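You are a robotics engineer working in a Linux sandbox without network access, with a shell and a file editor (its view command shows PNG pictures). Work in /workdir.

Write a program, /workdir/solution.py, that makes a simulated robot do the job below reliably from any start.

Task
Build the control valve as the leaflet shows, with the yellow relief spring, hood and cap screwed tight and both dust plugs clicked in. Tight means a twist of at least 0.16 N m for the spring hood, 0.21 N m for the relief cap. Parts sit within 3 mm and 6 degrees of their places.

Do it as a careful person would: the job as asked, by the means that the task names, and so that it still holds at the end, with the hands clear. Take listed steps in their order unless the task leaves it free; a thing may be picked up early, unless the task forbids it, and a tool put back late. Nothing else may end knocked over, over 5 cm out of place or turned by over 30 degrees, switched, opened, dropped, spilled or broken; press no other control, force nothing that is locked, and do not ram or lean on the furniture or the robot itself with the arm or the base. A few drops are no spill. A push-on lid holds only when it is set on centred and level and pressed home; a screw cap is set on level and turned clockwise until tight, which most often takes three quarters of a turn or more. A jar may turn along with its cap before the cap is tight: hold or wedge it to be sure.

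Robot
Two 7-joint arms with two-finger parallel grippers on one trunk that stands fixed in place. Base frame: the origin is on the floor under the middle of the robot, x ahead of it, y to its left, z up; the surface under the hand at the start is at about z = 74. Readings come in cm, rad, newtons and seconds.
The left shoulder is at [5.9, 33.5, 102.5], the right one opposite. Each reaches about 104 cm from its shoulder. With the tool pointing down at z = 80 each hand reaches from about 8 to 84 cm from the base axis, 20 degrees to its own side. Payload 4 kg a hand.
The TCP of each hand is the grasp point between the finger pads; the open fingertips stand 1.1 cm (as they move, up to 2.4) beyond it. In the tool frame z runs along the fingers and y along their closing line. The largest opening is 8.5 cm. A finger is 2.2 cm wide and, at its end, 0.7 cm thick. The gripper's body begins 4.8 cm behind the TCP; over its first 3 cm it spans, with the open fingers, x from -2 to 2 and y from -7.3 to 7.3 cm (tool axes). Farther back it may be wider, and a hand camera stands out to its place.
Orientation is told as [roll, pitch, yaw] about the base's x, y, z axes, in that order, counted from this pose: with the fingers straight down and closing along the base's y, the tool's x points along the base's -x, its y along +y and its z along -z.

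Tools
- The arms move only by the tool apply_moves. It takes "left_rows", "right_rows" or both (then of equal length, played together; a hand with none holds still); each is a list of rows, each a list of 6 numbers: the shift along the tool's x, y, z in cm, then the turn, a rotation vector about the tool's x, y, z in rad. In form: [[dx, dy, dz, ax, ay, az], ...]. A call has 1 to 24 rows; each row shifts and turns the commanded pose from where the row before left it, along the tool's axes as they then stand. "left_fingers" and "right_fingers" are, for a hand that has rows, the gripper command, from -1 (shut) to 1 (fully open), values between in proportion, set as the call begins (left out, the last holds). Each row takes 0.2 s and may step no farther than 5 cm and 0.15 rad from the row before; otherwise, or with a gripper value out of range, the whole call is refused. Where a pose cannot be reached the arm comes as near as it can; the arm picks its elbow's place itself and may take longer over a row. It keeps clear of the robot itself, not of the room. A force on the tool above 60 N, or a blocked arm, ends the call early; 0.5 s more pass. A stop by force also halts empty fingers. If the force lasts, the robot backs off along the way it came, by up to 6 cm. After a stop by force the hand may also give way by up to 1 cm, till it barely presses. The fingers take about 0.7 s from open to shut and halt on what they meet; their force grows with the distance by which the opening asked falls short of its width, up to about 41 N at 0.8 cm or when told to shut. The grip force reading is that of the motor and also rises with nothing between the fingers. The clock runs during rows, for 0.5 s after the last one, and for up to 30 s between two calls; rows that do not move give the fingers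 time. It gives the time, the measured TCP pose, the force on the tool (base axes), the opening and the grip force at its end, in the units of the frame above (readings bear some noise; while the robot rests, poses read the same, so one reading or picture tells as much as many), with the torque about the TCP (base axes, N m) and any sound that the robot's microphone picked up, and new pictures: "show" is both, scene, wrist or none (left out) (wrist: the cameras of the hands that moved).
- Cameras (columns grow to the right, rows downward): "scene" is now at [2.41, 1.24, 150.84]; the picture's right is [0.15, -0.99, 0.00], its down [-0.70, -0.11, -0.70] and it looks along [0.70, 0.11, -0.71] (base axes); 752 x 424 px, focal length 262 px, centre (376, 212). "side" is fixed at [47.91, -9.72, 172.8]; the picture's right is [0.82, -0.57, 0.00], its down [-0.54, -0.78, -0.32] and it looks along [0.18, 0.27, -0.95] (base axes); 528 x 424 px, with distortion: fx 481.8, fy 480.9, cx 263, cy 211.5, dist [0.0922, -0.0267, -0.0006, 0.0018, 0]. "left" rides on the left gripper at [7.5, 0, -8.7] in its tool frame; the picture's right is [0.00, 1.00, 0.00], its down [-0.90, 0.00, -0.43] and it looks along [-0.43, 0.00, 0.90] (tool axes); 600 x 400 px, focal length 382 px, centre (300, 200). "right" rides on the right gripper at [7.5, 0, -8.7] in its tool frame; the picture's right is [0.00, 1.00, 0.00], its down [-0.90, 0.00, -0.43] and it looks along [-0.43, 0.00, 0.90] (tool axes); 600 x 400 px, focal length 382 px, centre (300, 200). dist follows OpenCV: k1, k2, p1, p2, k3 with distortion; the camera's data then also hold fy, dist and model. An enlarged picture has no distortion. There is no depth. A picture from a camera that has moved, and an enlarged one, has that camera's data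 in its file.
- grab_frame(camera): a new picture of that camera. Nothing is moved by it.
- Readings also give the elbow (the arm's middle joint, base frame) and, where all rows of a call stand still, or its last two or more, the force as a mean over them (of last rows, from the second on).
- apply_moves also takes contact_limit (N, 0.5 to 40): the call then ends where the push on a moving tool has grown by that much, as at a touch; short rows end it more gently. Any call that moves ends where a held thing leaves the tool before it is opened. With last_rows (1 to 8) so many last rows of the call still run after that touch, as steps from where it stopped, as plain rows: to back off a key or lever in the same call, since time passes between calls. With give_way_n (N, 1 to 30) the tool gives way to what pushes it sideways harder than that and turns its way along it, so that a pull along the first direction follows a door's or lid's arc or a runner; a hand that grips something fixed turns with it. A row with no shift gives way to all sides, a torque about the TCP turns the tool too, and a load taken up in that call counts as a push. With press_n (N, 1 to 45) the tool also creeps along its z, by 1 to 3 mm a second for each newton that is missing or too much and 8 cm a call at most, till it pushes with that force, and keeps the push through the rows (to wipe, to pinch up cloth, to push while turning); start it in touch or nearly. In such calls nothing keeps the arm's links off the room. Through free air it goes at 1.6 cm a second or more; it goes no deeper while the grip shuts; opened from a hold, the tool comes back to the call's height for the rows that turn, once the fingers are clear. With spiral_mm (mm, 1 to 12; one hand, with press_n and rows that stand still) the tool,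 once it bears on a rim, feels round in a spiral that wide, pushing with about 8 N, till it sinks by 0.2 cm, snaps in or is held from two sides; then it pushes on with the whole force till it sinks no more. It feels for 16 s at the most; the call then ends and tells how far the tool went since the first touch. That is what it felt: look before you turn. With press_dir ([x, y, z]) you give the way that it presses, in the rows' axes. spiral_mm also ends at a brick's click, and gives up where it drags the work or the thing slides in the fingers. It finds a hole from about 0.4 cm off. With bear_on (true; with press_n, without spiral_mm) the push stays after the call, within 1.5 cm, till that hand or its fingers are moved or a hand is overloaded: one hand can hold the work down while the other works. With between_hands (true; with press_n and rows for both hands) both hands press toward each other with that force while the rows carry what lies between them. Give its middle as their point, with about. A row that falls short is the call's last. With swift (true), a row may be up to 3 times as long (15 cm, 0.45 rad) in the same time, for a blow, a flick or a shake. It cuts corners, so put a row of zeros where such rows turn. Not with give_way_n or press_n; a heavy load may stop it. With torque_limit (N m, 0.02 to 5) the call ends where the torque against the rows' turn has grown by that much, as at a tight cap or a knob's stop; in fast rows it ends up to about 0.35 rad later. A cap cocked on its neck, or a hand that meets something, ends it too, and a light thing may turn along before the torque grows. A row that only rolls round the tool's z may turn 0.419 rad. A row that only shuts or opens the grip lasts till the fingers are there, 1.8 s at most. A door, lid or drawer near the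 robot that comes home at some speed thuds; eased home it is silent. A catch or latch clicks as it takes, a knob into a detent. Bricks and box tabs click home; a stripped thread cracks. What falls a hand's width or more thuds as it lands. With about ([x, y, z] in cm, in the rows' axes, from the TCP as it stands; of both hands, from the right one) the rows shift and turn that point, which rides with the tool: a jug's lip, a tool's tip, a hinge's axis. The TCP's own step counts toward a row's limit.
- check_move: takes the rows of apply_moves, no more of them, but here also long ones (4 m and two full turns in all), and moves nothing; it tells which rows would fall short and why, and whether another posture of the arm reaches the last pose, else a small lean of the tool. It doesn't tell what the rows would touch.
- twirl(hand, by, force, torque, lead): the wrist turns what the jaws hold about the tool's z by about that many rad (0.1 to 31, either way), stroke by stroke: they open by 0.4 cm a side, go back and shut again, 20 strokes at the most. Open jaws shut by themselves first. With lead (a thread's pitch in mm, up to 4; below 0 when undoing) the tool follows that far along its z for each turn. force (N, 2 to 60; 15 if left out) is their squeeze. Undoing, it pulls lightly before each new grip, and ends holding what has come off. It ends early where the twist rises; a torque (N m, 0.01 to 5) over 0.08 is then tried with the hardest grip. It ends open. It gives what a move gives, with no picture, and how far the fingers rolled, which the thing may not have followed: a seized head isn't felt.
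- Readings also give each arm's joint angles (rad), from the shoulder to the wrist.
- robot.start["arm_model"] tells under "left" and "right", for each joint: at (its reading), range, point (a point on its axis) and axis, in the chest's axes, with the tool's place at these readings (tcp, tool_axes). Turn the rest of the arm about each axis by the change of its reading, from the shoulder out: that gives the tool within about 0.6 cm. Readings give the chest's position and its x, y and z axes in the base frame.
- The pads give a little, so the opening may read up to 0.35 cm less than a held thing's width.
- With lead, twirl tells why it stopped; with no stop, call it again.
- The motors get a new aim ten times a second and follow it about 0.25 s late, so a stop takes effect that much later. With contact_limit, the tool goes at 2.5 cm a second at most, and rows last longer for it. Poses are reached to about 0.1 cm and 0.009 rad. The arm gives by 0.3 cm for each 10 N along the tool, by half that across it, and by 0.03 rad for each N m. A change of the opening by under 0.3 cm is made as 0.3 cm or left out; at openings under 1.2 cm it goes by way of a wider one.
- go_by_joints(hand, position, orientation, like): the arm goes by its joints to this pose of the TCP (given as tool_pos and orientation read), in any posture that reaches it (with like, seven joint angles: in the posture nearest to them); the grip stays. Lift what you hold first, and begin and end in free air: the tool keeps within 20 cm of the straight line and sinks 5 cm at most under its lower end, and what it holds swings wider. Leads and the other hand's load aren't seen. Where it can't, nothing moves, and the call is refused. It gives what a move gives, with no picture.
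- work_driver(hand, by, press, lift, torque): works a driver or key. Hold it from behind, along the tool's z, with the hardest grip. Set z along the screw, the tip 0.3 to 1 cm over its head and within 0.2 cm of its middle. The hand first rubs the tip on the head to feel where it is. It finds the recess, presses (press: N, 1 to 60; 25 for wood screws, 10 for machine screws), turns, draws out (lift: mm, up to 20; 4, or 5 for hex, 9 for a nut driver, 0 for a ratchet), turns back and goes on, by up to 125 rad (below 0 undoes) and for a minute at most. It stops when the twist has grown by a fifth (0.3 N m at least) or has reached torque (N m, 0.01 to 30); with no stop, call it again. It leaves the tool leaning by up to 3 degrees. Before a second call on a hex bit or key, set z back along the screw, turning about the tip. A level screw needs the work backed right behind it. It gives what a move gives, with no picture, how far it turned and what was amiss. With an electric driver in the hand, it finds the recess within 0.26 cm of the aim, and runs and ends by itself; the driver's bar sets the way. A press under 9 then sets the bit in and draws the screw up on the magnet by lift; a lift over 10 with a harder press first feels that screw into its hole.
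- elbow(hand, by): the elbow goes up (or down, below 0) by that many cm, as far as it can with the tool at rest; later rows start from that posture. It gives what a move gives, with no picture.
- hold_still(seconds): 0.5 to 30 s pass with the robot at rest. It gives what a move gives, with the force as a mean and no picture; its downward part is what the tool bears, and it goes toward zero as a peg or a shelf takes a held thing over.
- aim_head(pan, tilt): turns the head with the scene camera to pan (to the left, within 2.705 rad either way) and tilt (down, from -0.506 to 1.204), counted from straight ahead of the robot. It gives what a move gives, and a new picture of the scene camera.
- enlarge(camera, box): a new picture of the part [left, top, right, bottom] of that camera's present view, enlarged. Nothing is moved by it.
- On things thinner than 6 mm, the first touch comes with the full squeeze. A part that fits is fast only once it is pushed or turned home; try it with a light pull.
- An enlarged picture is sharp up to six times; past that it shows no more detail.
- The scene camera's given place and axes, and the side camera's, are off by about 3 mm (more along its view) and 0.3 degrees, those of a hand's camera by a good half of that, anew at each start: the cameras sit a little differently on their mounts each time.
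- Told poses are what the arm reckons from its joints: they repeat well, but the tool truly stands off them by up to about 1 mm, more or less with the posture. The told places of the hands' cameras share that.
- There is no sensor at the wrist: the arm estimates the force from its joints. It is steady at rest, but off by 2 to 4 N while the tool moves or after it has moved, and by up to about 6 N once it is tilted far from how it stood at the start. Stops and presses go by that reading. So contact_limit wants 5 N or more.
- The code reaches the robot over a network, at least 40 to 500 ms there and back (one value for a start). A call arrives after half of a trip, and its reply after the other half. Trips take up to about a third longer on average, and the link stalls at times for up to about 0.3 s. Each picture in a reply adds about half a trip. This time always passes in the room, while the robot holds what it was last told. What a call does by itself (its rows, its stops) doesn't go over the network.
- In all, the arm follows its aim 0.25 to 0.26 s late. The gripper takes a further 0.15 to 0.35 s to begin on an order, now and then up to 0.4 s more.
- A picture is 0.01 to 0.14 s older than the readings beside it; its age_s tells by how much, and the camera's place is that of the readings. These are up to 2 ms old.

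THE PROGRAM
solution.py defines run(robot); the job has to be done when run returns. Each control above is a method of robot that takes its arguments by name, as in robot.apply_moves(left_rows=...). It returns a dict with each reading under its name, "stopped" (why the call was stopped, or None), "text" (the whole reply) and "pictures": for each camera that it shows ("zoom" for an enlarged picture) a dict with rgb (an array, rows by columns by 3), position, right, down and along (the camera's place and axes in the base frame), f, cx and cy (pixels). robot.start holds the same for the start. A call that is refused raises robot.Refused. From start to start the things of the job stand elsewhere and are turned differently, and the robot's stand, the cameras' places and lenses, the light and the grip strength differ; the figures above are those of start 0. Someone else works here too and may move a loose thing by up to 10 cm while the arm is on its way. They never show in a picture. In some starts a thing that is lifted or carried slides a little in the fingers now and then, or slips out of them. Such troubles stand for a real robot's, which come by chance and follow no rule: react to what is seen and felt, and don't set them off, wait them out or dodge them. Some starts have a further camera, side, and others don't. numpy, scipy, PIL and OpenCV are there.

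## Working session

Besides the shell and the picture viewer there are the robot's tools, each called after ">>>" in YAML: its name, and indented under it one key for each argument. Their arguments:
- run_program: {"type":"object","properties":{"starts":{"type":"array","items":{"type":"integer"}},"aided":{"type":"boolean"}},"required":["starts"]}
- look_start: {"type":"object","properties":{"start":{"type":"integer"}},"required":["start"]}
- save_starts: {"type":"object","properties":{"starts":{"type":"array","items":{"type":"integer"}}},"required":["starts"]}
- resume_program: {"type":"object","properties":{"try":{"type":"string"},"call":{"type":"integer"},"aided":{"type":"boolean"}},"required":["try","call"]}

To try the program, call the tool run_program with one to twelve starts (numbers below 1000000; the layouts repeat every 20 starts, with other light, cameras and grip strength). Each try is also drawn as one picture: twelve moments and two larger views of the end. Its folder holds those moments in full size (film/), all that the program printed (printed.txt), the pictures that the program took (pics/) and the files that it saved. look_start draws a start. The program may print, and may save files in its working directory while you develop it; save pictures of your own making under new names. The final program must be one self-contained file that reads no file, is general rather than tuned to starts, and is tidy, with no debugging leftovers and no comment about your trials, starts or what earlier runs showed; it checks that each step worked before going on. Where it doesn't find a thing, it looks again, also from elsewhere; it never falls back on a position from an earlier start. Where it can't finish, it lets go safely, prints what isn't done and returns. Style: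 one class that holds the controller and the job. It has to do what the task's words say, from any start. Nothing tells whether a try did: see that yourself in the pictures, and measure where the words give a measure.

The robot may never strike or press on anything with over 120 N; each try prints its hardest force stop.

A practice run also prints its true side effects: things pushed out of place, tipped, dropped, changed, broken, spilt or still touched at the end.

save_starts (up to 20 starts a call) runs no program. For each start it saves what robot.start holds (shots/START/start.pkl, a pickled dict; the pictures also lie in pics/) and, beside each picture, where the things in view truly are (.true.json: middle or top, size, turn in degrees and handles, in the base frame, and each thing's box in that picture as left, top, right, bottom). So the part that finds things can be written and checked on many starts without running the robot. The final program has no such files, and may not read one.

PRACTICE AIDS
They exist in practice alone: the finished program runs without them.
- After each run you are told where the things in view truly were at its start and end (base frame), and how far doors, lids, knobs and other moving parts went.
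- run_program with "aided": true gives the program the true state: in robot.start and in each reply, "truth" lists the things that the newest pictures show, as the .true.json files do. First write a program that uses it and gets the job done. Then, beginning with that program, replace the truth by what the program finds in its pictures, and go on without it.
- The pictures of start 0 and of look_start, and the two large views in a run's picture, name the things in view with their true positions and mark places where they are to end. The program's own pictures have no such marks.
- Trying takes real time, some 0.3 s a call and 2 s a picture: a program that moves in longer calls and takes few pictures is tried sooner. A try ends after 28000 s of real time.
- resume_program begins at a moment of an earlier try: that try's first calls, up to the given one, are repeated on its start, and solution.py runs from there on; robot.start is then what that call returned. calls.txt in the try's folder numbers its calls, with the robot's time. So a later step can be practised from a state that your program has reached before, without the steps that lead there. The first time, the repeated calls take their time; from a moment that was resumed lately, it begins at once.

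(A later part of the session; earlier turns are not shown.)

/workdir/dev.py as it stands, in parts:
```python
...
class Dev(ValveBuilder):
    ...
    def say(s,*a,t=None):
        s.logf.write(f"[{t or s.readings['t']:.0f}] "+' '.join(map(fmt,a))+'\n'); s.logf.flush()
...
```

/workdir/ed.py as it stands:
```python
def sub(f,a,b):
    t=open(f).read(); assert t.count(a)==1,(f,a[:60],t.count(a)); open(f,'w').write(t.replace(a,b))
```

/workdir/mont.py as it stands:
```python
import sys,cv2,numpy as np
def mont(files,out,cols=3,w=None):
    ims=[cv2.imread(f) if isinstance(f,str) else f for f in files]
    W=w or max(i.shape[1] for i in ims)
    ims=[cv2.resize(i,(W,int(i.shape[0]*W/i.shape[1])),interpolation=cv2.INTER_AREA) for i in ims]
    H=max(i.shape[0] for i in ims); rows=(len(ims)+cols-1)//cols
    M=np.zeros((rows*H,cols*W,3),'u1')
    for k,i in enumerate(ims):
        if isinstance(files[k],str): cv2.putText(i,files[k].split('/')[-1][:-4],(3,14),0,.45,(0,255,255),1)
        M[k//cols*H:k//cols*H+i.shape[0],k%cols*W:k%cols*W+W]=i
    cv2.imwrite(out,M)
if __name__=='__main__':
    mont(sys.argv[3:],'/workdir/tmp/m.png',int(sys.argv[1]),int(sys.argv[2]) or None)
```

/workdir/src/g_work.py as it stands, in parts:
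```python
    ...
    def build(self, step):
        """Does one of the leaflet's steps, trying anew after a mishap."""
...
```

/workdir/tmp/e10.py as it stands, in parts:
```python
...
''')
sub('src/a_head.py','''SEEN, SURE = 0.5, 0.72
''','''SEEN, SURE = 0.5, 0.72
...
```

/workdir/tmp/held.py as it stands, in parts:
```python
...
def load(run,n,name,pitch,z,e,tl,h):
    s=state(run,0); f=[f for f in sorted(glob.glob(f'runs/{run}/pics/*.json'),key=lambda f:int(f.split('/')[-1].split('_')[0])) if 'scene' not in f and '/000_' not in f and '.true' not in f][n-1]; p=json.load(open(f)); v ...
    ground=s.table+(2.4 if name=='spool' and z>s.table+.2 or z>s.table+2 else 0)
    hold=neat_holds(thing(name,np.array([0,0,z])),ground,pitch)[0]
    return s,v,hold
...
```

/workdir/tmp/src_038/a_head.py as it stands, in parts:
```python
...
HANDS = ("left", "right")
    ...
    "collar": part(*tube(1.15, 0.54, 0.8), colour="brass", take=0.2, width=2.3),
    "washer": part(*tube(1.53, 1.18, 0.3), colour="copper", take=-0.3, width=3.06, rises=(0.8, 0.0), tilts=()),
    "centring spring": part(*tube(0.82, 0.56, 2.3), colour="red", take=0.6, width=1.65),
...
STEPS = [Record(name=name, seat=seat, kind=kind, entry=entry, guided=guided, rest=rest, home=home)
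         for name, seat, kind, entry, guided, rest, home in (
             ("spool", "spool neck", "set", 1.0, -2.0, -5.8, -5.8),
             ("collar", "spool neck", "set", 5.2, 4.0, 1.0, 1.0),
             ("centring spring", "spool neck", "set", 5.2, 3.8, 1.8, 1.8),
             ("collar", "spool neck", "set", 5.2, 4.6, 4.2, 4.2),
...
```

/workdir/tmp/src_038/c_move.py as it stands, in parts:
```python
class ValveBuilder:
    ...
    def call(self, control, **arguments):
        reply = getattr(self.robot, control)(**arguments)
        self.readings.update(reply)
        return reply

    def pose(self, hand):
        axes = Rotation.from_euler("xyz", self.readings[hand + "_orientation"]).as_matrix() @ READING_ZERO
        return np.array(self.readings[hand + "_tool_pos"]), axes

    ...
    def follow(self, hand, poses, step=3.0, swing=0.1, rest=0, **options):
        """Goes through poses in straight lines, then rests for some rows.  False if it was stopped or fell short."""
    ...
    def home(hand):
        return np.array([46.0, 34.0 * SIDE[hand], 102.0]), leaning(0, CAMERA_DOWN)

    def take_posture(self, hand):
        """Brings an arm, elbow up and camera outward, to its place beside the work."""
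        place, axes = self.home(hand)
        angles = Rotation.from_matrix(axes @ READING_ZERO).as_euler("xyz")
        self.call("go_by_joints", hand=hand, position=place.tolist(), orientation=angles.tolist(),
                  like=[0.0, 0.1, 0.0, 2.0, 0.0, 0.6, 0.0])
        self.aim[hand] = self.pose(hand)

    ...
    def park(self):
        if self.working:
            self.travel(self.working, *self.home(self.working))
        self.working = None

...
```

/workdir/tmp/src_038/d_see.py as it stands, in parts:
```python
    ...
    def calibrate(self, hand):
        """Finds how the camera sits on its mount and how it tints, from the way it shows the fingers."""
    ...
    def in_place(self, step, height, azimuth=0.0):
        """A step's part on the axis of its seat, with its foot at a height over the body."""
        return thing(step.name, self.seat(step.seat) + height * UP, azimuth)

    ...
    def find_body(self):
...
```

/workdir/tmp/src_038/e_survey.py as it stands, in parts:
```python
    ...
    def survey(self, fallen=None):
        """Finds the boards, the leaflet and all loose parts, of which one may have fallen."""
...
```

```bash
cd /workdir && ls runs/038_start110/pics/*.png | sed 's/.*\///' | tr '\n' ' ' | cut -c1-3000; P=runs/038_start110/pics; python3 mont.py 3 500 $(ls $P/39[0-9]_*.png $P/4[0-3][0-9]_*.png | head -12)
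```

```text
000_left.png 000_right.png 000_scene.png 000_side.png 004_left.png 008_right.png 010_left.png 013_left.png 016_left.png 019_left.png 021_left.png 023_left.png 026_left.png 028_left.png 030_left.png 033_left.png 035_left.png 037_left.png 040_left.png 042_left.png 047_right.png 050_right.png 052_right.png 054_right.png 057_right.png 059_right.png 061_right.png 064_right.png 066_right.png 068_right.png 071_right.png 073_right.png 076_zoom.png 078_zoom.png 080_zoom.png 084_zoom.png 087_zoom.png 091_zoom.png 095_zoom.png 096_left.png 101_zoom.png 109_left.png 112_zoom.png 122_zoom.png 124_zoom.png 125_left.png 130_zoom.png 138_left.png 147_zoom.png 149_zoom.png 150_left.png 155_zoom.png 163_left.png 174_zoom.png 176_zoom.png 177_left.png 181_zoom.png 189_left.png 197_zoom.png 199_zoom.png 201_zoom.png 203_zoom.png 206_zoom.png 207_left.png 211_zoom.png 219_left.png 222_zoom.png 346_zoom.png 349_zoom.png 350_right.png 354_zoom.png 362_right.png 369_zoom.png 371_zoom.png 372_right.png 376_zoom.png 384_right.png 392_zoom.png 394_zoom.png 395_right.png 399_zoom.png 407_right.png 416_zoom.png 418_zoom.png 421_zoom.png 423_zoom.png 425_zoom.png 427_zoom.png 428_right.png 432_zoom.png 445_zoom.png 447_zoom.png 449_zoom.png 450_right.png 454_zoom.png 462_right.png 468_zoom.png 470_zoom.png 472_zoom.png 475_zoom.png 477_zoom.png 479_zoom.png 482_right.png 484_right.png 486_right.png 488_right.png 490_right.png 492_right.png 494_right.png 496_right.png 498_right.png 500_right.png 502_right.png 504_right.png 509_left.png 511_left.png 513_left.png 515_left.png 517_left.png 519_left.png 521_left.png 523_left.png 525_left.png 527_left.png 529_left.png 531_left.png 534_left.png 536_left.png 538_left.png 540_left.png 543_left.png 545_left.png 547_left.png 549_left.png 551_left.png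 553_left.png 555_left.png 557_left.png 561_right.png 563_right.png 565_right.png 567_right.png 569_right.png 571_right.png 573_right.png 575_right.png 577_right.png 579_right.png 581_right.png 583_right.png 587_right.png 589_right.png 591_right.png 593_right.png 595_right.png 597_right.png 599_right.png 601_right.png 603_right.png 605_right.png 607_right.png 609_right.png 613_left.png 615_left.png 617_left.png 619_left.png 621_left.png 623_left.png 625_left.png 627_left.png 630_left.png 632_left.png 634_left.png 636_left.png 639_left.png 641_left.png 643_left.png 645_left.png 647_left.png 649_left.png 651_left.png 653_left.png 655_left.png 657_left.png 659_left.png 661_left.png 665_right.png 667_right.png 670_right.png 672_right.png 674_right.png 676_right.png 678_right.png 680_right.png 682_right.png 684_right.png 686_right.png 688_right.png 
```

View /workdir/tmp/m.png

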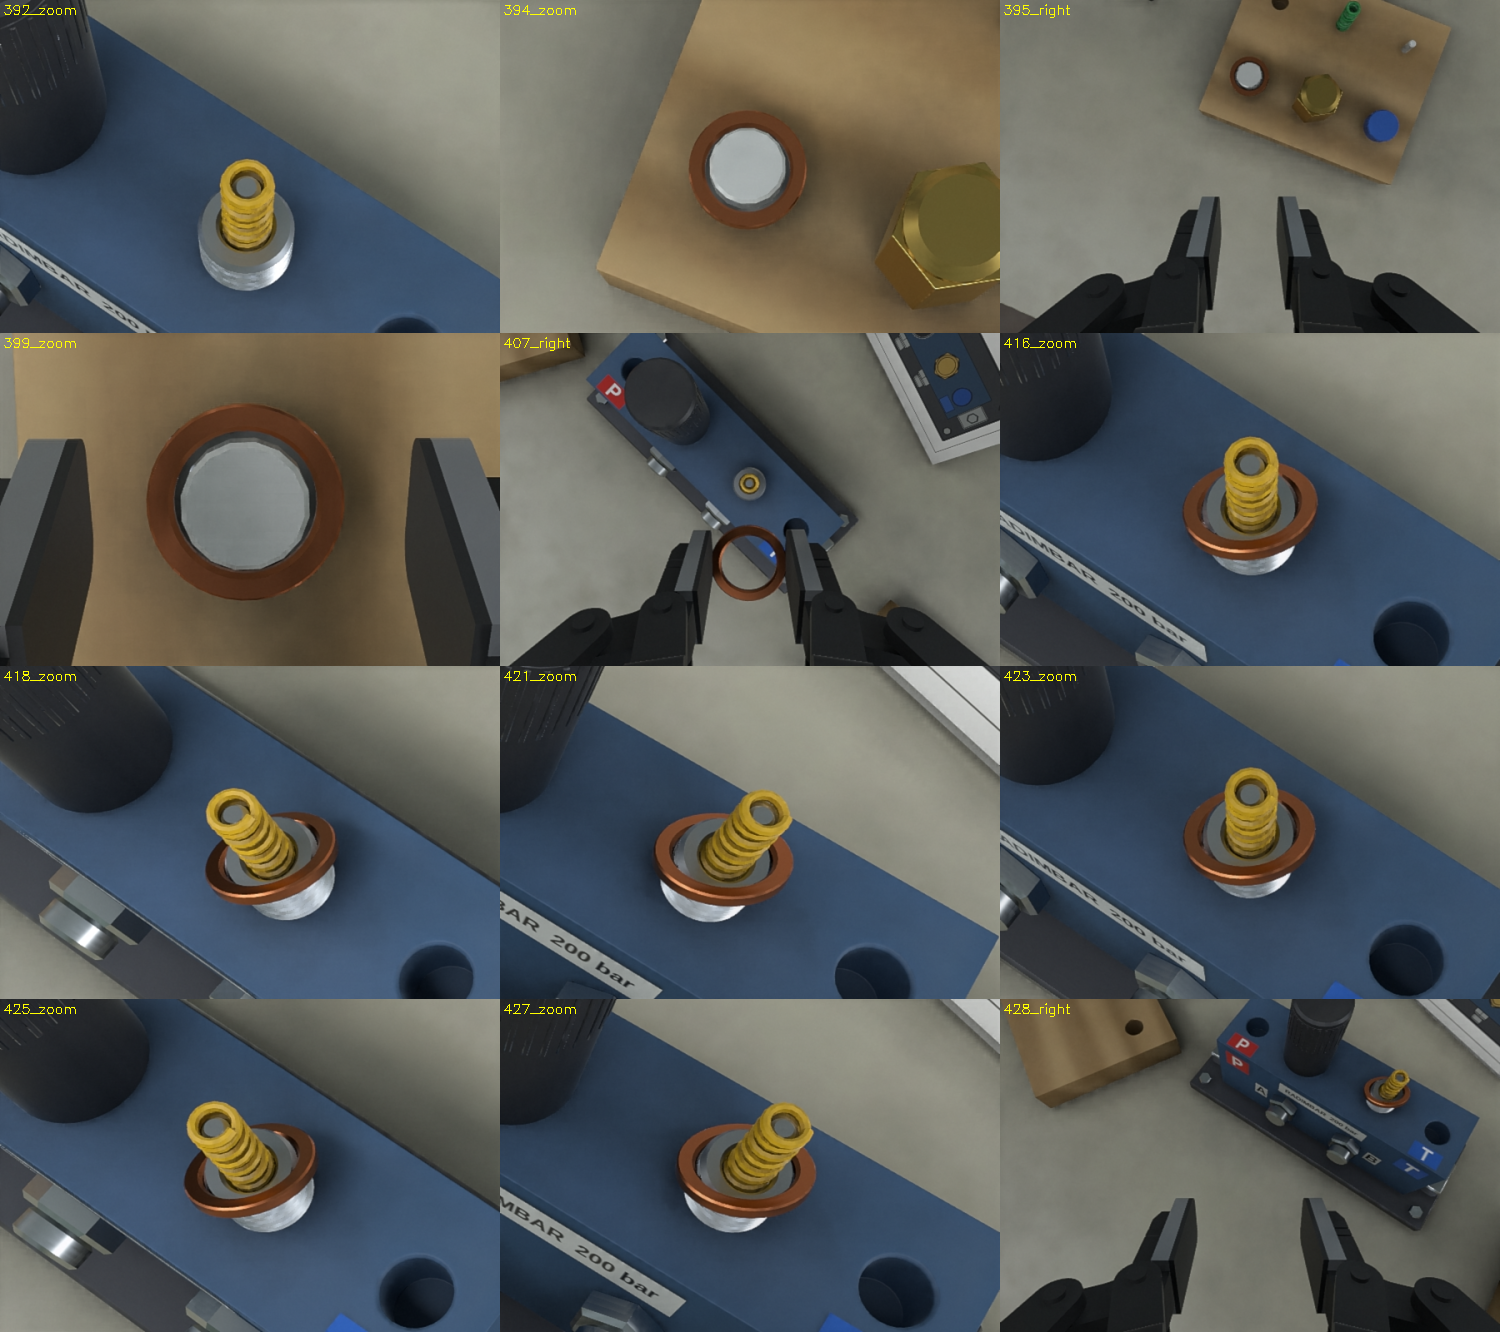

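```bash
cd /workdir && P=runs/038_start110/pics; python3 mont.py 3 500 $P/{432_zoom,445_zoom,447_zoom,450_right,454_zoom,462_right,468_zoom,470_zoom,472_zoom,475_zoom,477_zoom,479_zoom}.png; sed -n 355,432p runs/038_start110/calls.txt | awk '{printf "%s:%s:%s ", $1,$2,substr($4,1,3)}'; cat $P/462_right.json | head -40
```

```text
355:716.4:enl 356:717.5:app 357:719.2:app 358:720.6:app 359:722.6:app 360:724.3:app 361:727.9:app 362:728.1:gra 363:729.7:app 364:731.2:app 365:732.8:app 366:735.9:app 367:737.0:app 368:753.9:app 369:755.8:app 370:758.2:app 371:758.4:enl 372:761.0:app 373:761.2:enl 374:764.4:app 375:764.8:enl 376:768.1:app 377:768.4:enl 378:770.4:app 379:770.6:enl 380:773.2:app 381:773.5:enl 382:777.2:gra 383:780.4:app 384:782.1:app 385:783.7:app 386:783.9:enl 387:785.1:app 388:787.0:app 389:788.3:app 390:790.3:app 391:792.0:app 392:794.6:app 393:796.9:app 394:797.8:app 395:801.5:app 396:802.7:app 397:805.8:app 398:806.1:enl 399:808.1:app 400:808.4:enl 401:811.1:app 402:811.3:enl 403:812.2:gra 404:814.1:app 405:815.8:app 406:818.0:app 407:818.2:enl 408:819.4:app 409:820.9:app 410:822.4:app 411:825.0:app 412:826.9:app 413:828.6:app 414:831.7:app 415:831.9:gra 416:833.5:app 417:835.0:app 418:835.8:app 419:837.1:app 420:839.5:app 421:839.7:enl 422:842.2:app 423:842.5:enl 424:845.6:app 425:845.9:enl 426:850.6:app 427:850.9:enl 428:853.0:app 429:853.2:enl 430:855.7:app 431:855.9:enl 432:860.4:app {"position": [70.96, 11.68, 103.73], "right": [0.7907, -0.6121, -0.0024], "down": [-0.6119, -0.7904, 0.0291], "along": [-0.0196, -0.0216, -0.9995], "f": 382.4, "cx": 300.0, "cy": 200.0, "age_s": 0.022}
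```

View /workdir/tmp/m.png

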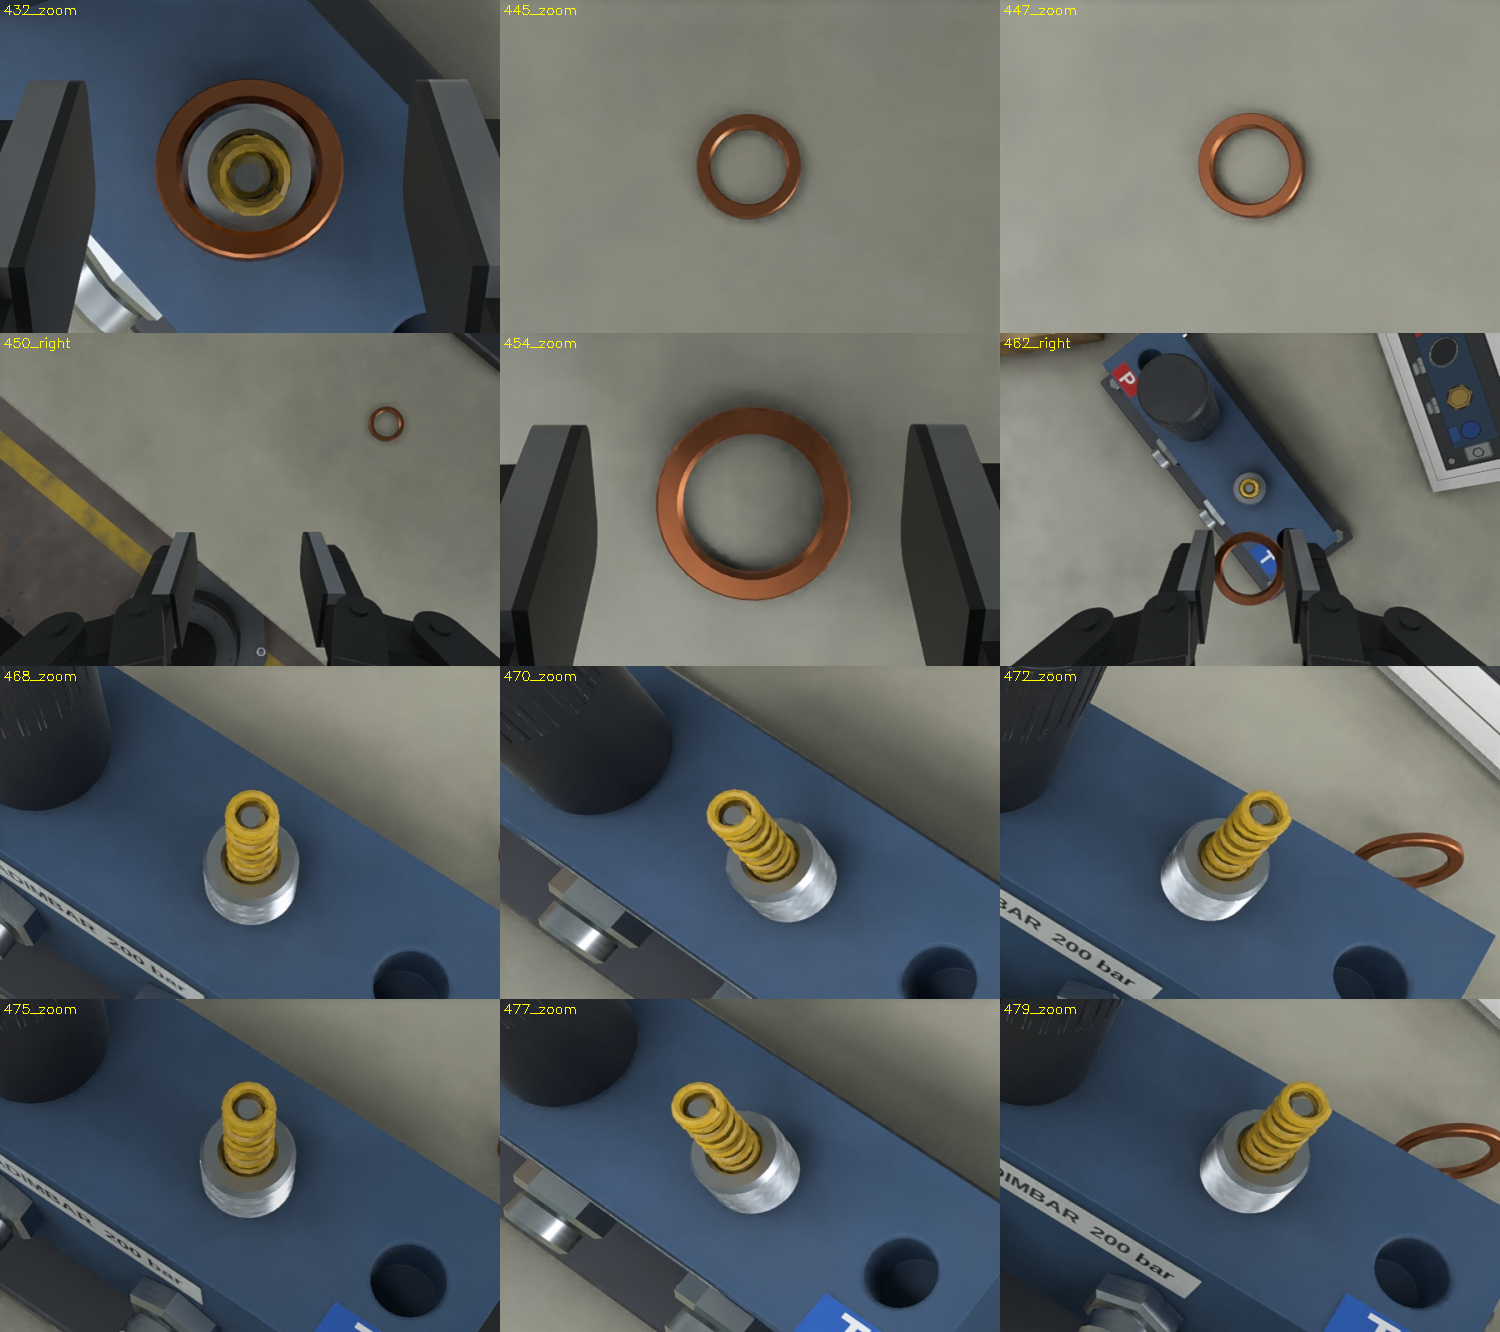

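```bash
cd /workdir
cat > solution.py <<'E'
import numpy as np, cv2
def show(tag,r):
    T=r.get('truth') or []
    if isinstance(T,dict): T=T.get('things',[])
    print(tag,np.round(r['right_tool_pos'],2),np.round(r['right_orientation'],3),r['right_width'],r['right_wrist_force'],r.get('stopped'))
    for t in T:
        if t['name'] in('copper washer','relief poppet','yellow relief spring'): print('    ',t['name'],t['centre'],t['tilt'])
def run(robot):
    from scipy.spatial.transform import Rotation
    r=robot.apply_moves(right_rows=[[0]*6],show='wrist'); show('start',r)
    ax=Rotation.from_euler('xyz',r['right_orientation']).as_matrix()@np.diag([-1.,1,-1])
    d=list(ax.T@[0,0,-.2])+[0,0,0]
    for k in range(6):
        r=robot.apply_moves(right_rows=[d]*3,contact_limit=8,show='wrist'); show(k,r)
E
```

```text
(no output)
```

>>> resume_program:
  try: "038_start110"
  call: 365
  aided: true

```text
start 110: the program ran to its end; ended at 743 s after 7 calls; force stops 0; side effects: cv washer is still touched; picture: runs/039_start110/film.png
truly, at the start (base frame, cm): valve spool middle [67.5, 34.8, 80.0], turned -119.0 degrees; spring collar middle [61.4, 38.1, 76.8], turned -119.0 degrees; centring spring middle [70.2, 39.6, 77.6], turned -119.0 degrees; spring collar middle [64.0, 43.0, 76.8], turned -119.0 degrees; relief poppet middle [85.5, -12.1, 76.1], turned 68.0 degrees; yellow relief spring middle [70.1, -19.2, 77.9], turned -88.0 degrees; copper washer middle [62.6, -8.5, 77.3], turned -88.0 degrees; spring hood middle [72.2, 44.8, 79.3], turned -119.0 degrees; relief cap middle [62.9, -14.0, 78.2], turned -88.0 degrees; red dust plug middle [66.7, 47.9, 77.3], turned -119.0 degrees; blue dust plug middle [63.1, -19.5, 77.3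], turned -88.0 degrees; green relief spring middle [69.9, -13.7, 77.9], turned -88.0 degrees; relief parts board middle [66.1, -13.9, 75.9], turned -88.0 degrees
truly, at the end (base frame, cm): valve spool middle [71.0, 18.2, 81.1], turned -134.0 degrees; spring collar middle [71.0, 18.2, 82.8], turned -149.0 degrees; centring spring middle [71.0, 18.1, 84.4], turned -154.0 degrees; spring collar middle [71.0, 18.2, 86.0], turned -142.0 degrees; relief poppet middle [71.0, 11.8, 82.3], turned 91.0 degrees; yellow relief spring middle [71.0, 11.8, 83.1], turned -75.0 degrees; copper washer middle [71.0, 11.8, 81.8], turned -133.0 degrees; spring hood middle [71.0, 18.2, 84.3], turned -141.0 degrees; relief cap middle [62.9, -14.0, 78.2], turned -88.0 degrees; red dust plug middle [66.7, 47.9, 77.3], turned -119.0 degrees; blue dust plug middle [63.1, -19.5, 77.3], turned -88.0 degrees; green relief spring middle [69.9, -13.7, 77.9], turned -88.0 degrees; relief parts board middle [66.1, -13.9, 75.9], turned -88.0 degrees; leaflet middle [99.5, 18.5, 87.3], turned -107.0 degrees; spool parts board middle [66.8, 41.4, 75.8], turned -119.0 degrees
start [70.8  11.51 87.38] [ 0.     0.412 -2.358] 3.08 [1.2, 1.1, 1.7] None
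     relief poppet [71.0, 11.8, 82.3] 0
     yellow relief spring [71.0, 11.8, 83.1] 0
     copper washer [71.0, 11.8, 85.2] 0
0 [70.82 11.51 86.77] [ 0.     0.412 -2.358] 3.08 [0.6, 0.9, 1.0] None
     relief poppet [71.0, 11.8, 82.3] 0
     yellow relief spring [71.0, 11.8, 83.1] 0
     copper washer [71.1, 11.8, 84.6] 0
1 [70.84 11.53 86.16] [ 0.     0.41  -2.358] 3.08 [1.5, 2.6, 1.3] None
     relief poppet [71.0, 11.8, 82.3] 0
     yellow relief spring [71.0, 11.8, 83.1] 0
     copper washer [71.1, 11.8, 84.0] 0
2 [70.85 11.54 85.58] [ 0.     0.41  -2.359] 3.08 [1.9, 2.9, -0.3] None
     relief poppet [71.0, 11.8, 82.3] 0
     yellow relief spring [71.0, 11.8, 83.1] 0
     copper washer [71.1, 11.8, 83.4] 0
3 [70.81 11.46 84.98] [ 0.     0.412 -2.36 ] 3.08 [1.0, 0.6, 1.3] None
     relief poppet [71.0, 11.8, 82.3] 0
     yellow relief spring [71.0, 11.8, 83.1] 0
     copper washer [71.0, 11.7, 82.8] 0
4 [70.8  11.47 84.42] [ 0.     0.41  -2.358] 3.08 [0.0, 0.7, -0.8] None
     relief poppet [71.0, 11.8, 82.3] 0
     yellow relief spring [71.0, 11.8, 83.1] 0
     copper washer [71.0, 11.8, 82.3] 1
5 [70.8  11.5  83.99] [ 0.     0.412 -2.358] 3.08 [-0.9, 2.9, 1.9] None
     relief poppet [71.0, 11.8, 82.3] 0
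     yellow relief spring [71.0, 11.8, 83.1] 0
     copper washer [71.0, 11.8, 81.8] 0
```

```bash
cd /workdir && cat > solution.py <<'E'
import numpy as np, cv2
from scipy.spatial.transform import Rotation
def show(tag,r):
    T=r.get('truth') or []
    if isinstance(T,dict): T=T.get('things',[])
    w=[(t['centre'],t['tilt']) for t in T if t['name']=='copper washer']
    print(tag,np.round(r['right_tool_pos'],2),r['right_width'],r['right_wrist_force'],(r.get('stopped') or '')[:40],w,r['t'])
def run(robot):
    r=robot.apply_moves(right_rows=[[0]*6],show='wrist'); show('start',r)
    ax=Rotation.from_euler('xyz',r['right_orientation']).as_matrix()@np.diag([-1.,1,-1])
    top=np.array(r['right_tool_pos'])
    for k in range(5):
        d=list(ax.T@[0,0,-3.6/13])+[0,0,0]
        r=robot.apply_moves(right_rows=[d]*13+[[0]*6],contact_limit=8,show='wrist'); show(k,r)
        d=list(ax.T@(top+[0,0,.4]-r['right_tool_pos'])/8)+[0,0,0]
        r=robot.apply_moves(right_rows=[d]*8+[list(ax.T@[0,0,-.4])+[0]*3]+[[0]*6]*2,show='wrist'); show('  up',r)
E
```

```text
(no output)
```

>>> resume_program:
  try: "038_start110"
  call: 366
  aided: true

```text
start 110: the program ran to its end; ended at 761 s after 11 calls; force stops 0; side effects: cv washer is still touched; picture: runs/040_start110/film.png
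truly, at the start (base frame, cm): valve spool middle [67.5, 34.8, 80.0], turned -119.0 degrees; spring collar middle [61.4, 38.1, 76.8], turned -119.0 degrees; centring spring middle [70.2, 39.6, 77.6], turned -119.0 degrees; spring collar middle [64.0, 43.0, 76.8], turned -119.0 degrees; relief poppet middle [85.5, -12.1, 76.1], turned 68.0 degrees; yellow relief spring middle [70.1, -19.2, 77.9], turned -88.0 degrees; copper washer middle [62.6, -8.5, 77.3], turned -88.0 degrees; spring hood middle [72.2, 44.8, 79.3], turned -119.0 degrees; relief cap middle [62.9, -14.0, 78.2], turned -88.0 degrees; red dust plug middle [66.7, 47.9, 77.3], turned -119.0 degrees; blue dust plug middle [63.1, -19.5, 77.3], turned -88.0 degrees; green relief spring middle [69.9, -13.7, 77.9], turned -88.0 degrees; relief parts board middle [66.1, -13.9, 75.9], turned -88.0 degrees
truly, at the end (base frame, cm): relief poppet middle [71.0, 11.8, 82.3], turned 91.0 degrees; yellow relief spring middle [71.0, 11.8, 83.1], turned -75.0 degrees; copper washer middle [71.0, 11.8, 82.6], turned -132.0 degrees; spring hood middle [71.0, 18.2, 84.3], turned -141.0 degrees; relief cap middle [62.9, -14.0, 78.2], turned -88.0 degrees; red dust plug middle [66.7, 47.9, 77.3], turned -119.0 degrees; blue dust plug middle [63.1, -19.5, 77.3], turned -88.0 degrees; green relief spring middle [69.9, -13.7, 77.9], turned -88.0 degrees; relief parts board middle [66.1, -13.9, 75.9], turned -88.0 degrees; leaflet middle [99.5, 18.5, 87.3], turned -107.0 degrees; spool parts board middle [66.8, 41.4, 75.8], turned -119.0 degrees
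start [70.83 11.54 84.65] 3.08 [-1.4, -0.2, 6.0]  [([71.0, 11.8, 82.5], 13)] 736.8
0 [70.81 11.53 84.55] 3.08 [0.2, 1.0, 0.8] stopped in row 4 (right hand): the force [([71.0, 11.8, 82.4], 19)] 738.4
  up [70.82 11.54 84.65] 3.08 [0.3, 2.2, 1.3]  [([71.0, 11.8, 82.5], 19)] 741.6
1 [70.81 11.55 84.54] 3.08 [-0.1, 1.7, 2.7] stopped in row 4 (right hand): the force [([71.0, 11.8, 82.4], 20)] 743.3
  up [70.81 11.54 84.68] 3.08 [1.0, 2.0, -1.3]  [([71.0, 11.8, 82.6], 20)] 746.3
2 [70.83 11.57 84.54] 3.08 [-0.7, 1.2, 0.9] stopped in row 4 (right hand): the force [([71.0, 11.8, 82.4], 21)] 748.0
  up [70.84 11.54 84.69] 3.08 [0.6, 0.1, 1.8]  [([71.0, 11.8, 82.5], 20)] 751.1
3 [70.84 11.56 84.55] 3.08 [-0.1, 0.0, 0.9] stopped in row 5 (right hand): the force [([71.0, 11.8, 82.4], 21)] 752.9
  up [70.84 11.55 84.61] 3.08 [2.5, 1.7, 0.8]  [([71.1, 11.8, 82.5], 21)] 755.9
4 [70.81 11.57 84.53] 3.08 [0.3, 0.6, 2.0] stopped in row 5 (right hand): the force [([71.0, 11.8, 82.4], 21)] 757.6
  up [70.84 11.56 84.78] 3.08 [2.5, 3.8, -1.9]  [([71.0, 11.8, 82.7], 21)] 760.7
```

```bash
cd /workdir && for d in runs/0{21,28,32,33,34,35}_start*; do [ -f $d/log.txt ] && awk -v d=$d '/== STEP 7/{f=1} /== STEP 8/{f=0} f&&/lowered washer|press|sighted|TRUTH MOVED copper/{s=s" | "substr($0,index($0,"]")+2,95)} END{if(s)print substr(d,6) s}' $d/log.txt; done | cut -c1-260
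echo; python3 - <<'E'
import glob,re
# long (spiral) calls in the unaided runs
for d in sorted(glob.glob('/workdir/runs/03[68]_start*')):
    L=[l.split() for l in open(d+'/calls.txt') if l[0].isdigit()]
    t=[float(x[1]) for x in L]
    print(d[-12:],len(L),int(t[-1]),[(int(L[i][0]),round(t[i]-t[i-1])) for i in range(1,len(L)) if t[i]-t[i-1]>9 and L[i][3]=='apply_moves' and L[i-1][3]=='apply_moves'])
E
```

```text
021_start0 |  lowered washer True [-0.05,0.05,0.48] [0.1,2.4,0.8] |  sighted v69 washer 0.22 q 0.93 E[-0.01,0.13,-0.1] t0
021_start1 |  lowered washer True [-0.09,0.02,0.32] [-0.8,-0.5,1.2] |  sighted v73 washer 0.10 q 0.97 E[-0.12,0.12,-0.16] t0
021_start10 |  lowered washer True [-0.0,0.01,0.37] [-0.1,1.2,-0.7] |  sighted v69 washer -0.06 q 0.97 E[0.06,0.08,-0.04] t0
021_start11 |  lowered washer True [0.0,-0.0,0.38] [1.0,0.0,-0.4] |  sighted v96 washer 0.08 q 0.98 E[0.02,-0.01,-0.04] t0
021_start2 |  lowered washer True [-0.01,0.06,0.43] [-0.4,5.3,0.6] |  sighted v72 washer 0.10 q 0.96 E[0.0,0.05,0.07] t0
021_start3 |  lowered washer False None [-1.6,0.5,3.0] |  sighted v71 washer None q 0.44 E[0.24,-0.06,0.78] t36
021_start4 |  lowered washer True [0.0,0.02,0.41] [2.1,-0.3,0.6] |  sighted v69 washer -0.15 q 0.99 E[-0.01,0.02,-0.15] t0
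021_start5 |  lowered washer True [-0.0,-0.0,0.41] [1.8,1.2,1.0] |  sighted v71 washer 0.16 q 0.96 E[-0.09,-0.04,-0.06] t0
021_start6 |  lowered washer True [0.0,0.02,0.41] [0.6,1.1,2.0] |  sighted v70 washer 0.19 q 0.94 E[-0.04,-0.07,-0.14] t0
021_start7 |  lowered washer True [0.02,0.03,0.43] [-0.1,-1.5,0.5] |  sighted v69 washer 0.12 q 0.96 E[-0.02,0.03,-0.01] t0
021_start9 |  lowered washer True [0.0,0.04,0.39] [2.6,0.9,-0.3] |  sighted v121 washer 0.11 q 0.99 E[0.03,-0.0,-0.1] t0
028_start12 |  lowered washer True [-0.01,0.09,0.41] [0.8,2.8,2.1] |  sighted v79 washer 0.25 q 0.88 E[0.01,-0.09,-0.22] t0
028_start13 |  lowered washer True [-0.0,-0.02,0.32] [0.2,0.9,0.0] |  sighted v94 washer 0.18 q 0.99 E[0.05,-0.01,0.02] t0
028_start14 |  lowered washer True [-0.03,-0.0,0.36] [0.8,1.8,0.9] |  sighted v85 washer 0.21 q 0.96 E[0.02,0.08,-0.09] t0
028_start15 |  lowered washer True [-0.0,0.0,0.4] [2.0,2.2,1.3] |  sighted v76 washer 0.18 q 0.98 E[0.04,-0.03,-0.11] t0
028_start16 |  lowered washer True [-0.01,-0.02,0.41] [1.1,0.5,0.0] |  sighted v76 washer 0.22 q 0.91 E[-0.03,-0.05,-0.12] t0
028_start17 |    press 10 [-0.05,-0.08,-0.65] tip 0.06 |  lowered washer True [-0.02,0.02,0.36] [0.2,-2.3,2.6] |  sighted v79 washer 0.05 q 0.99 E[-0.05,0.05,-0.08] t0
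028_start18 |  lowered washer True [-0.01,-0.03,0.44] [-1.1,-0.4,-0.1] |  sighted v79 washer 0.23 q 0.96 E[-0.05,-0.05,-0.18] t0
028_start19 |  lowered washer True [0.04,-0.03,0.47] [4.5,-0.1,2.7] |  sighted v84 washer 0.19 q 0.94 E[-0.01,-0.21,-0.17] t0
028_start3 |  lowered washer True [0.02,0.07,0.51] [1.3,1.7,1.0] |  sighted v97 washer 0.22 q 0.89 E[-0.02,0.07,-0.11] t0
028_start8 |  lowered washer True [-0.03,0.04,0.38] [-4.2,0.9,-0.8] |  sighted v114 washer 0.20 q 0.97 E[-0.07,0.11,-0.07] t0
032_start40 |  lowered washer True [0.0,0.01,0.32] [0.9,-0.4,0.2] |  sighted v79 washer True  ((1.08 0.13)) ()  E[-0.04,-0.0,-0.06] t0
032_start41 |  lowered washer True [-0.01,0.04,0.28] [2.2,-2.1,0.6] |  sighted v79 washer True  ((1.00 0.27)) ()  E[-0.05,0.01,-0.16] t0
032_start44 |  lowered washer True [-0.03,-0.05,0.36] [-0.3,0.1,1.5] |  sighted v94 washer True  ((1.00 0.15)) ()  E[0.05,0.03,-0.04] t0
032_start45 |  lowered washer True [-0.0,0.0,0.5] [4.2,1.6,2.2] |  sighted v112 washer True  ((1.03 0.10)) ()  E[0.01,-0.03,-0.15] t0
032_start46 |  lowered washer True [-0.04,-0.02,0.44] [1.4,-0.3,1.9] |  sighted v83 washer True  ((1.07 0.09)) ()  E[-0.0,0.04,-0.08] t0
032_start47 |  lowered washer True [-0.08,0.04,0.46] [0.5,0.6,1.3] |  sighted v97 washer True  ((1.07 0.23)) ()  E[-0.08,0.05,-0.09] t0
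032_start49 |  lowered washer True [-0.0,0.0,0.54] [-1.8,-1.7,0.0] |  sighted v171 washer True  ((1.08 0.15)) ()  E[-0.04,0.02,0.02] t0
032_start50 |    press 10 [0.0,0.18,-0.32] tip 0.51 |  lowered washer False [0.02,0.11,0.83] [0.8,-2.7,0.4] |    press 10 [-0.28,-0.06,-0.57] tip 0.31 |  lowered washer True [0.05,0.07,0.64] [1.9,0.3,1.3] |  sighted v81 washer False  ((0.80 1.02) (0.77 0.92) (
032_start51 |  lowered washer True [-0.03,0.0,0.38] [2.8,2.9,0.5] |  sighted v76 washer True  ((1.09 0.09)) ()  E[-0.01,0.01,-0.07] t0

036_start100 575 1137 [(391, 17)]
036_start101 583 1185 [(200, 17)]
036_start102 738 1691 [(344, 17), (533, 18), (558, 18)]
036_start103 589 1181 [(192, 17), (405, 17)]
036_start104 1023 2076 [(342, 18), (542, 17), (572, 10), (620, 10)]
036_start105 680 1573 [(296, 18), (495, 18)]
036_start106 582 1206 [(202, 17), (400, 11), (430, 9)]
036_start107 590 1225 [(207, 17)]
036_start108 570 1205 []
036_start109 647 1433 [(268, 17)]
038_start110 636 1160 [(195, 17), (368, 17)]
038_start111 570 1149 [(188, 17), (391, 17)]
038_start112 582 1185 [(201, 17), (407, 17)]
038_start113 572 1180 [(189, 17), (387, 17)]
038_start114 792 1789 [(219, 17), (612, 18)]
038_start115 851 2231 [(194, 18), (391, 17), (433, 9), (630, 9), (654, 10), (675, 10), (713, 10)]
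038_start116 649 1225 [(469, 18)]
038_start117 569 1358 [(188, 18), (388, 17)]
038_start118 666 1512 [(285, 17), (485, 17)]
038_start119 597 1392 [(214, 17), (414, 18)]
```

```bash
cd /workdir && cp tmp/final_038.py solution.py; for s in 114 115 118; do echo $s; ls runs/038_start$s/pics/*.png | sed 's/.*\///;s/.png//;s/_zoom/z/;s/_left/l/;s/_right/r/' | tail -n +32 | tr '\n' ' '; echo; done
```

```text
114
076r 080z 082z 084z 088z 090z 093z 096z 098z 100z 103z 105z 107z 110z 112z 114z 117z 119z 121z 124z 126z 128z 131z 133z 135z 138z 139l 143z 151l 154z 161z 163z 164l 168z 176l 185z 187z 188l 193z 200l 209z 211z 212l 217z 224l 233z 235z 236l 240z 248l 251z 373z 375z 376l 380z 388z 390z 392z 393l 398z 408z 411z 414z 417z 420z 424z 427l 429l 431l 433l 435l 437l 439l 441l 443l 445l 447l 449l 454r 456r 458r 460r 462r 464r 466r 468r 470r 472r 474r 476r 479z 481z 483z 486z 488z 490z 492z 494z 496z 499z 501z 503z 505z 507z 509z 511z 513z 515z 521z 535z 539z 541z 542r 548z 563z 565z 567z 568l 574z 581r 589z 592z 593r 597z 604r 613z 616z 617r 622z 629l 636z 639z 641z 644z 646z 647r 651z 658r 661z 781z 785z 786l 791z 799l 802z 816z 818z 822z 823r 827z 835r 838z 852z 
115
078r 081z 083z 085z 089z 091z 094z 099z 103z 106z 110z 111l 115z 125l 128z 136z 138z 139l 144z 152l 160z 162z 163l 168z 175l 184z 187z 188l 192z 200l 207z 209z 210l 215z 223l 226z 349z 352z 353r 358z 365r 372z 374z 375r 381z 389l 396z 399z 400l 405z 412r 419z 421z 423r 427z 434r 437z 735z 850z 853z 854l 859z 867l 870z 885z 887z 888l 893z 900r 903z 918z 
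118
075r 079z 081z 083z 087z 089z 092z 096z 098z 100z 104z 106z 108z 111z 113z 115z 118z 120z 122z 125z 127z 129z 134z 137z 140z 144z 147z 150z 155z 158z 161z 165z 168z 171z 175z 178z 181z 185z 188z 191z 195z 196l 200z 210l 213z 220z 223z 224l 228z 235l 245z 247z 248l 252z 260l 267z 270z 271l 275z 282l 294z 296z 298z 300z 302z 303l 308z 316l 319z 439z 442z 443r 448z 455r 463z 466z 467r 471z 479r 486z 489z 490r 495z 503l 512z 515z 516r 520z 527r 530z 653z 657z 658l 662z 670l 673z 686z 690z 691r 696z 703r 706z 720z 
```

```bash
cd /workdir && python3 - <<'E'
L=[l.split() for l in open('/workdir/runs/038_start115/calls.txt') if l[0].isdigit()]
t=[float(x[1]) for x in L]
print(' '.join((f'[{L[i][0]}]' if i%20==0 else '')+(f'{t[i]-t[i-1]:.1f}' if L[i][3]=='apply_moves' else L[i][3][:3]) for i in range(380,800)))
E
P=runs/038_start115/pics; python3 mont.py 3 500 $P/{419_zoom,427_zoom,434_right,437_zoom,735_zoom,850_zoom}.png
```

```text
[381]1.5 1.9 3.5 gra 2.0 1.7 enl 1.9 1.7 3.3 17.4 5.8 1.9 2.7 2.0 5.7 1.9 2.7 1.7 5.7 [401]3.7 1.4 2.8 1.4 6.1 1.6 2.7 1.5 5.7 1.5 2.6 1.6 5.7 1.4 2.7 1.6 6.5 1.5 2.8 1.5 [421]6.1 1.5 2.7 1.5 5.8 1.5 2.6 1.5 6.5 1.5 2.7 1.8 9.2 1.4 2.7 1.9 6.8 1.5 2.7 1.5 [441]5.8 1.5 2.7 1.6 5.8 1.7 2.8 1.5 6.4 2.3 2.7 1.5 6.5 1.6 2.8 1.6 5.8 1.5 2.7 1.7 [461]6.5 1.4 2.9 1.7 5.7 1.5 2.7 1.9 5.7 1.6 2.7 1.6 5.7 1.6 2.6 1.7 5.8 1.3 2.7 1.5 [481]6.2 1.5 2.7 1.5 5.8 1.4 2.7 1.7 5.7 1.6 2.7 1.5 6.5 2.3 2.7 1.6 5.7 1.7 2.7 1.5 [501]5.7 1.9 2.7 1.8 5.7 1.5 2.7 1.7 5.7 1.5 2.6 1.5 5.7 1.7 2.7 2.2 5.7 1.4 2.7 1.9 [521]6.9 2.2 2.7 2.2 5.9 1.5 2.7 1.5 5.7 5.7 1.5 2.8 1.7 6.5 1.5 2.7 1.5 6.5 1.5 2.8 [541]1.7 6.6 1.9 2.8 1.7 5.7 1.5 2.8 1.7 6.1 1.5 2.7 2.2 5.7 1.5 2.8 1.4 6.6 1.5 2.7 [561]1.6 8.1 1.5 2.7 1.7 6.1 1.6 2.7 1.7 6.2 1.5 2.7 1.6 5.7 1.6 2.7 1.4 5.7 1.5 2.7 [581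]1.5 6.1 1.4 2.7 1.7 5.7 1.9 2.7 1.5 5.7 1.5 2.7 2.1 5.9 1.5 2.6 1.6 5.9 1.9 2.7 [601]1.6 5.7 2.1 2.8 1.7 6.2 1.8 2.7 1.6 5.7 1.3 2.6 1.8 6.4 1.6 2.8 1.7 5.7 1.5 2.7 [621]1.6 6.1 1.5 2.7 1.5 5.8 1.4 2.8 1.5 9.1 1.5 2.6 1.5 5.7 1.7 2.7 1.8 5.7 1.4 2.9 [641]1.6 8.0 1.5 2.8 1.4 7.8 1.5 2.7 1.5 5.7 1.5 2.7 1.7 9.7 1.7 2.7 1.8 5.7 1.7 2.7 [661]1.5 6.9 1.7 2.7 1.7 7.5 1.8 2.7 1.6 5.6 2.3 enl 2.8 3.1 9.8 5.7 1.9 2.7 1.5 5.7 [681]1.9 2.6 1.7 8.1 3.0 1.5 2.7 1.5 5.7 1.3 2.7 1.7 5.7 1.6 2.7 1.7 5.7 1.7 2.7 1.5 [701]5.7 1.9 2.7 1.5 5.7 2.1 2.7 1.6 7.3 2.0 2.6 1.8 9.6 1.5 2.7 1.5 6.4 1.6 2.7 1.5 [721]5.7 2.4 2.7 1.5 5.7 1.6 2.6 1.6 6.9 1.6 2.8 1.8 5.7 1.4 2.7 1.4 5.7 2.3 2.7 1.8 [741]5.7 1.4 2.7 1.5 6.1 2.3 2.7 1.7 5.7 1.8 2.7 1.7 6.1 1.7 2.8 1.5 7.8 1.6 2.7 1.7 [761]5.6 2.2 2.7 1.5 5.7 1.5 2.7 1.9 5.7 1.5 2.7 1.6 3.1 1.6 1.4 1.7 2.3 1.4 1.3 1.5 [781]1.4 1.6 2.4 enl 4.3 2.4 enl gra 2.5 1.7 2.1 enl 1.4 2.1 1.6 1.5 1.8 3.5 3.5 gra
```

View /workdir/tmp/m.png

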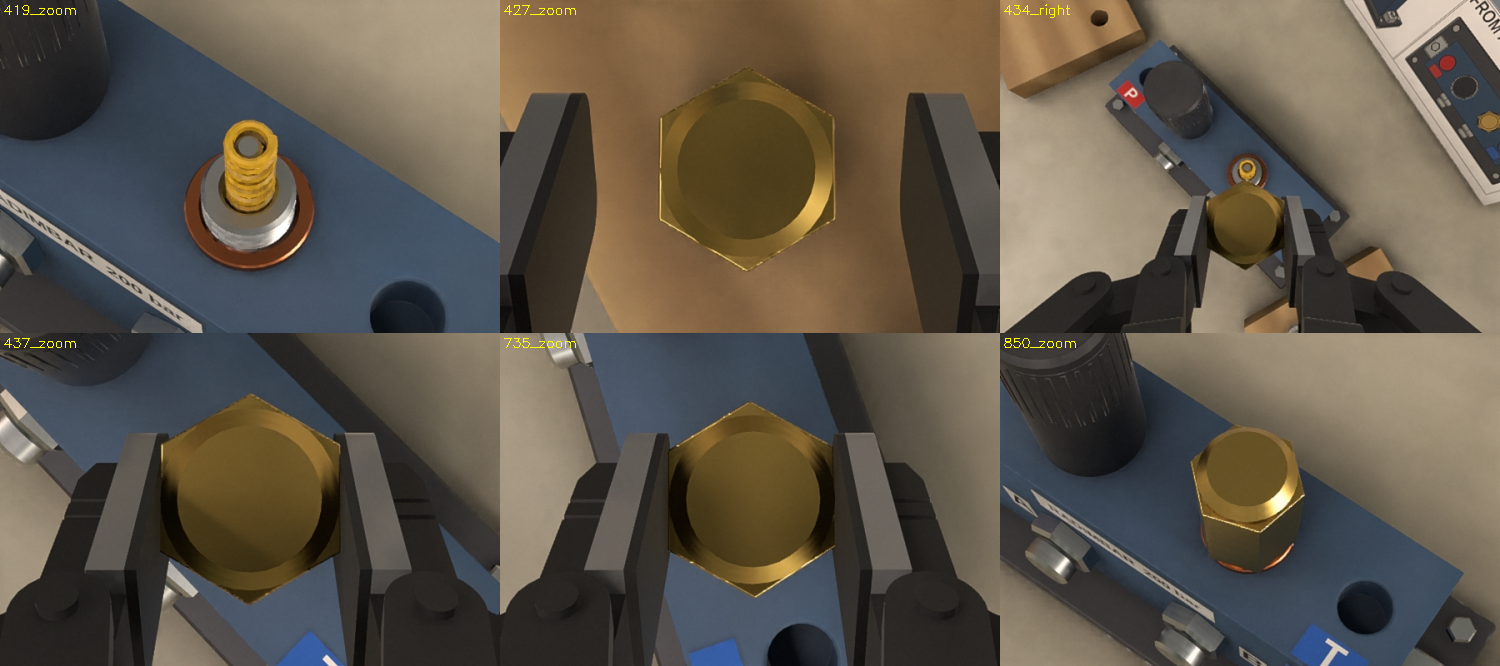

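```bash
cd /workdir && cat ed.py; PYTHONPATH=. python3 - <<'E'
from ed import sub
sub('src/a_head.py','width=3.06, rises=(0.8, 0.0), tilts=()),','width=3.06, rises=(0.8, 0.0)),')
E
cat > exp/res2.py <<'E'
def run(robot):
    st=pickle.load(open(f'/workdir/shots/{START}/start.pkl','rb')); now=robot.start
    class R:
        start=st; Refused=robot.Refused
        def __getattr__(t,n): return getattr(robot,n)
    s=Dev(R()); s.call('hold_still',seconds=.5)
    for h in HANDS:
        s.aim[h]=s.pose(h); s.follow(h,[(np.r_[s.aim[h][0][:2],max(s.aim[h][0][2],100)],s.aim[h][1])]); s.follow(h,[s.home(h)])
    for h in HANDS: s.take_posture(h); s.calibrate(h)
    s.fitted=[]; s.table=74; TH=s.travel_height; s.travel_height=lambda hold=None: 96.
    s.find_body(); del s.travel_height
    s.fitted=[s.in_place(x,x.home) for x in STEPS[:DONE]]; s.survey()
    for step in STEPS[DONE:LAST+1]:
        if not s.build(step): break
    s.park(); s.say('END',len(s.fitted))
START,DONE,LAST=110,7,7
E
./mk.sh dev exp/res2.py
```

```text
def sub(f,a,b):
    t=open(f).read(); assert t.count(a)==1,(f,a[:60],t.count(a)); open(f,'w').write(t.replace(a,b))
1639 solution.py
```

>>> save_starts:
  starts: [110]

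```text
shots/110: start.pkl, pics/000_scene.true.json, pics/000_right.true.json, pics/000_left.true.json, pics/000_side.true.json
```

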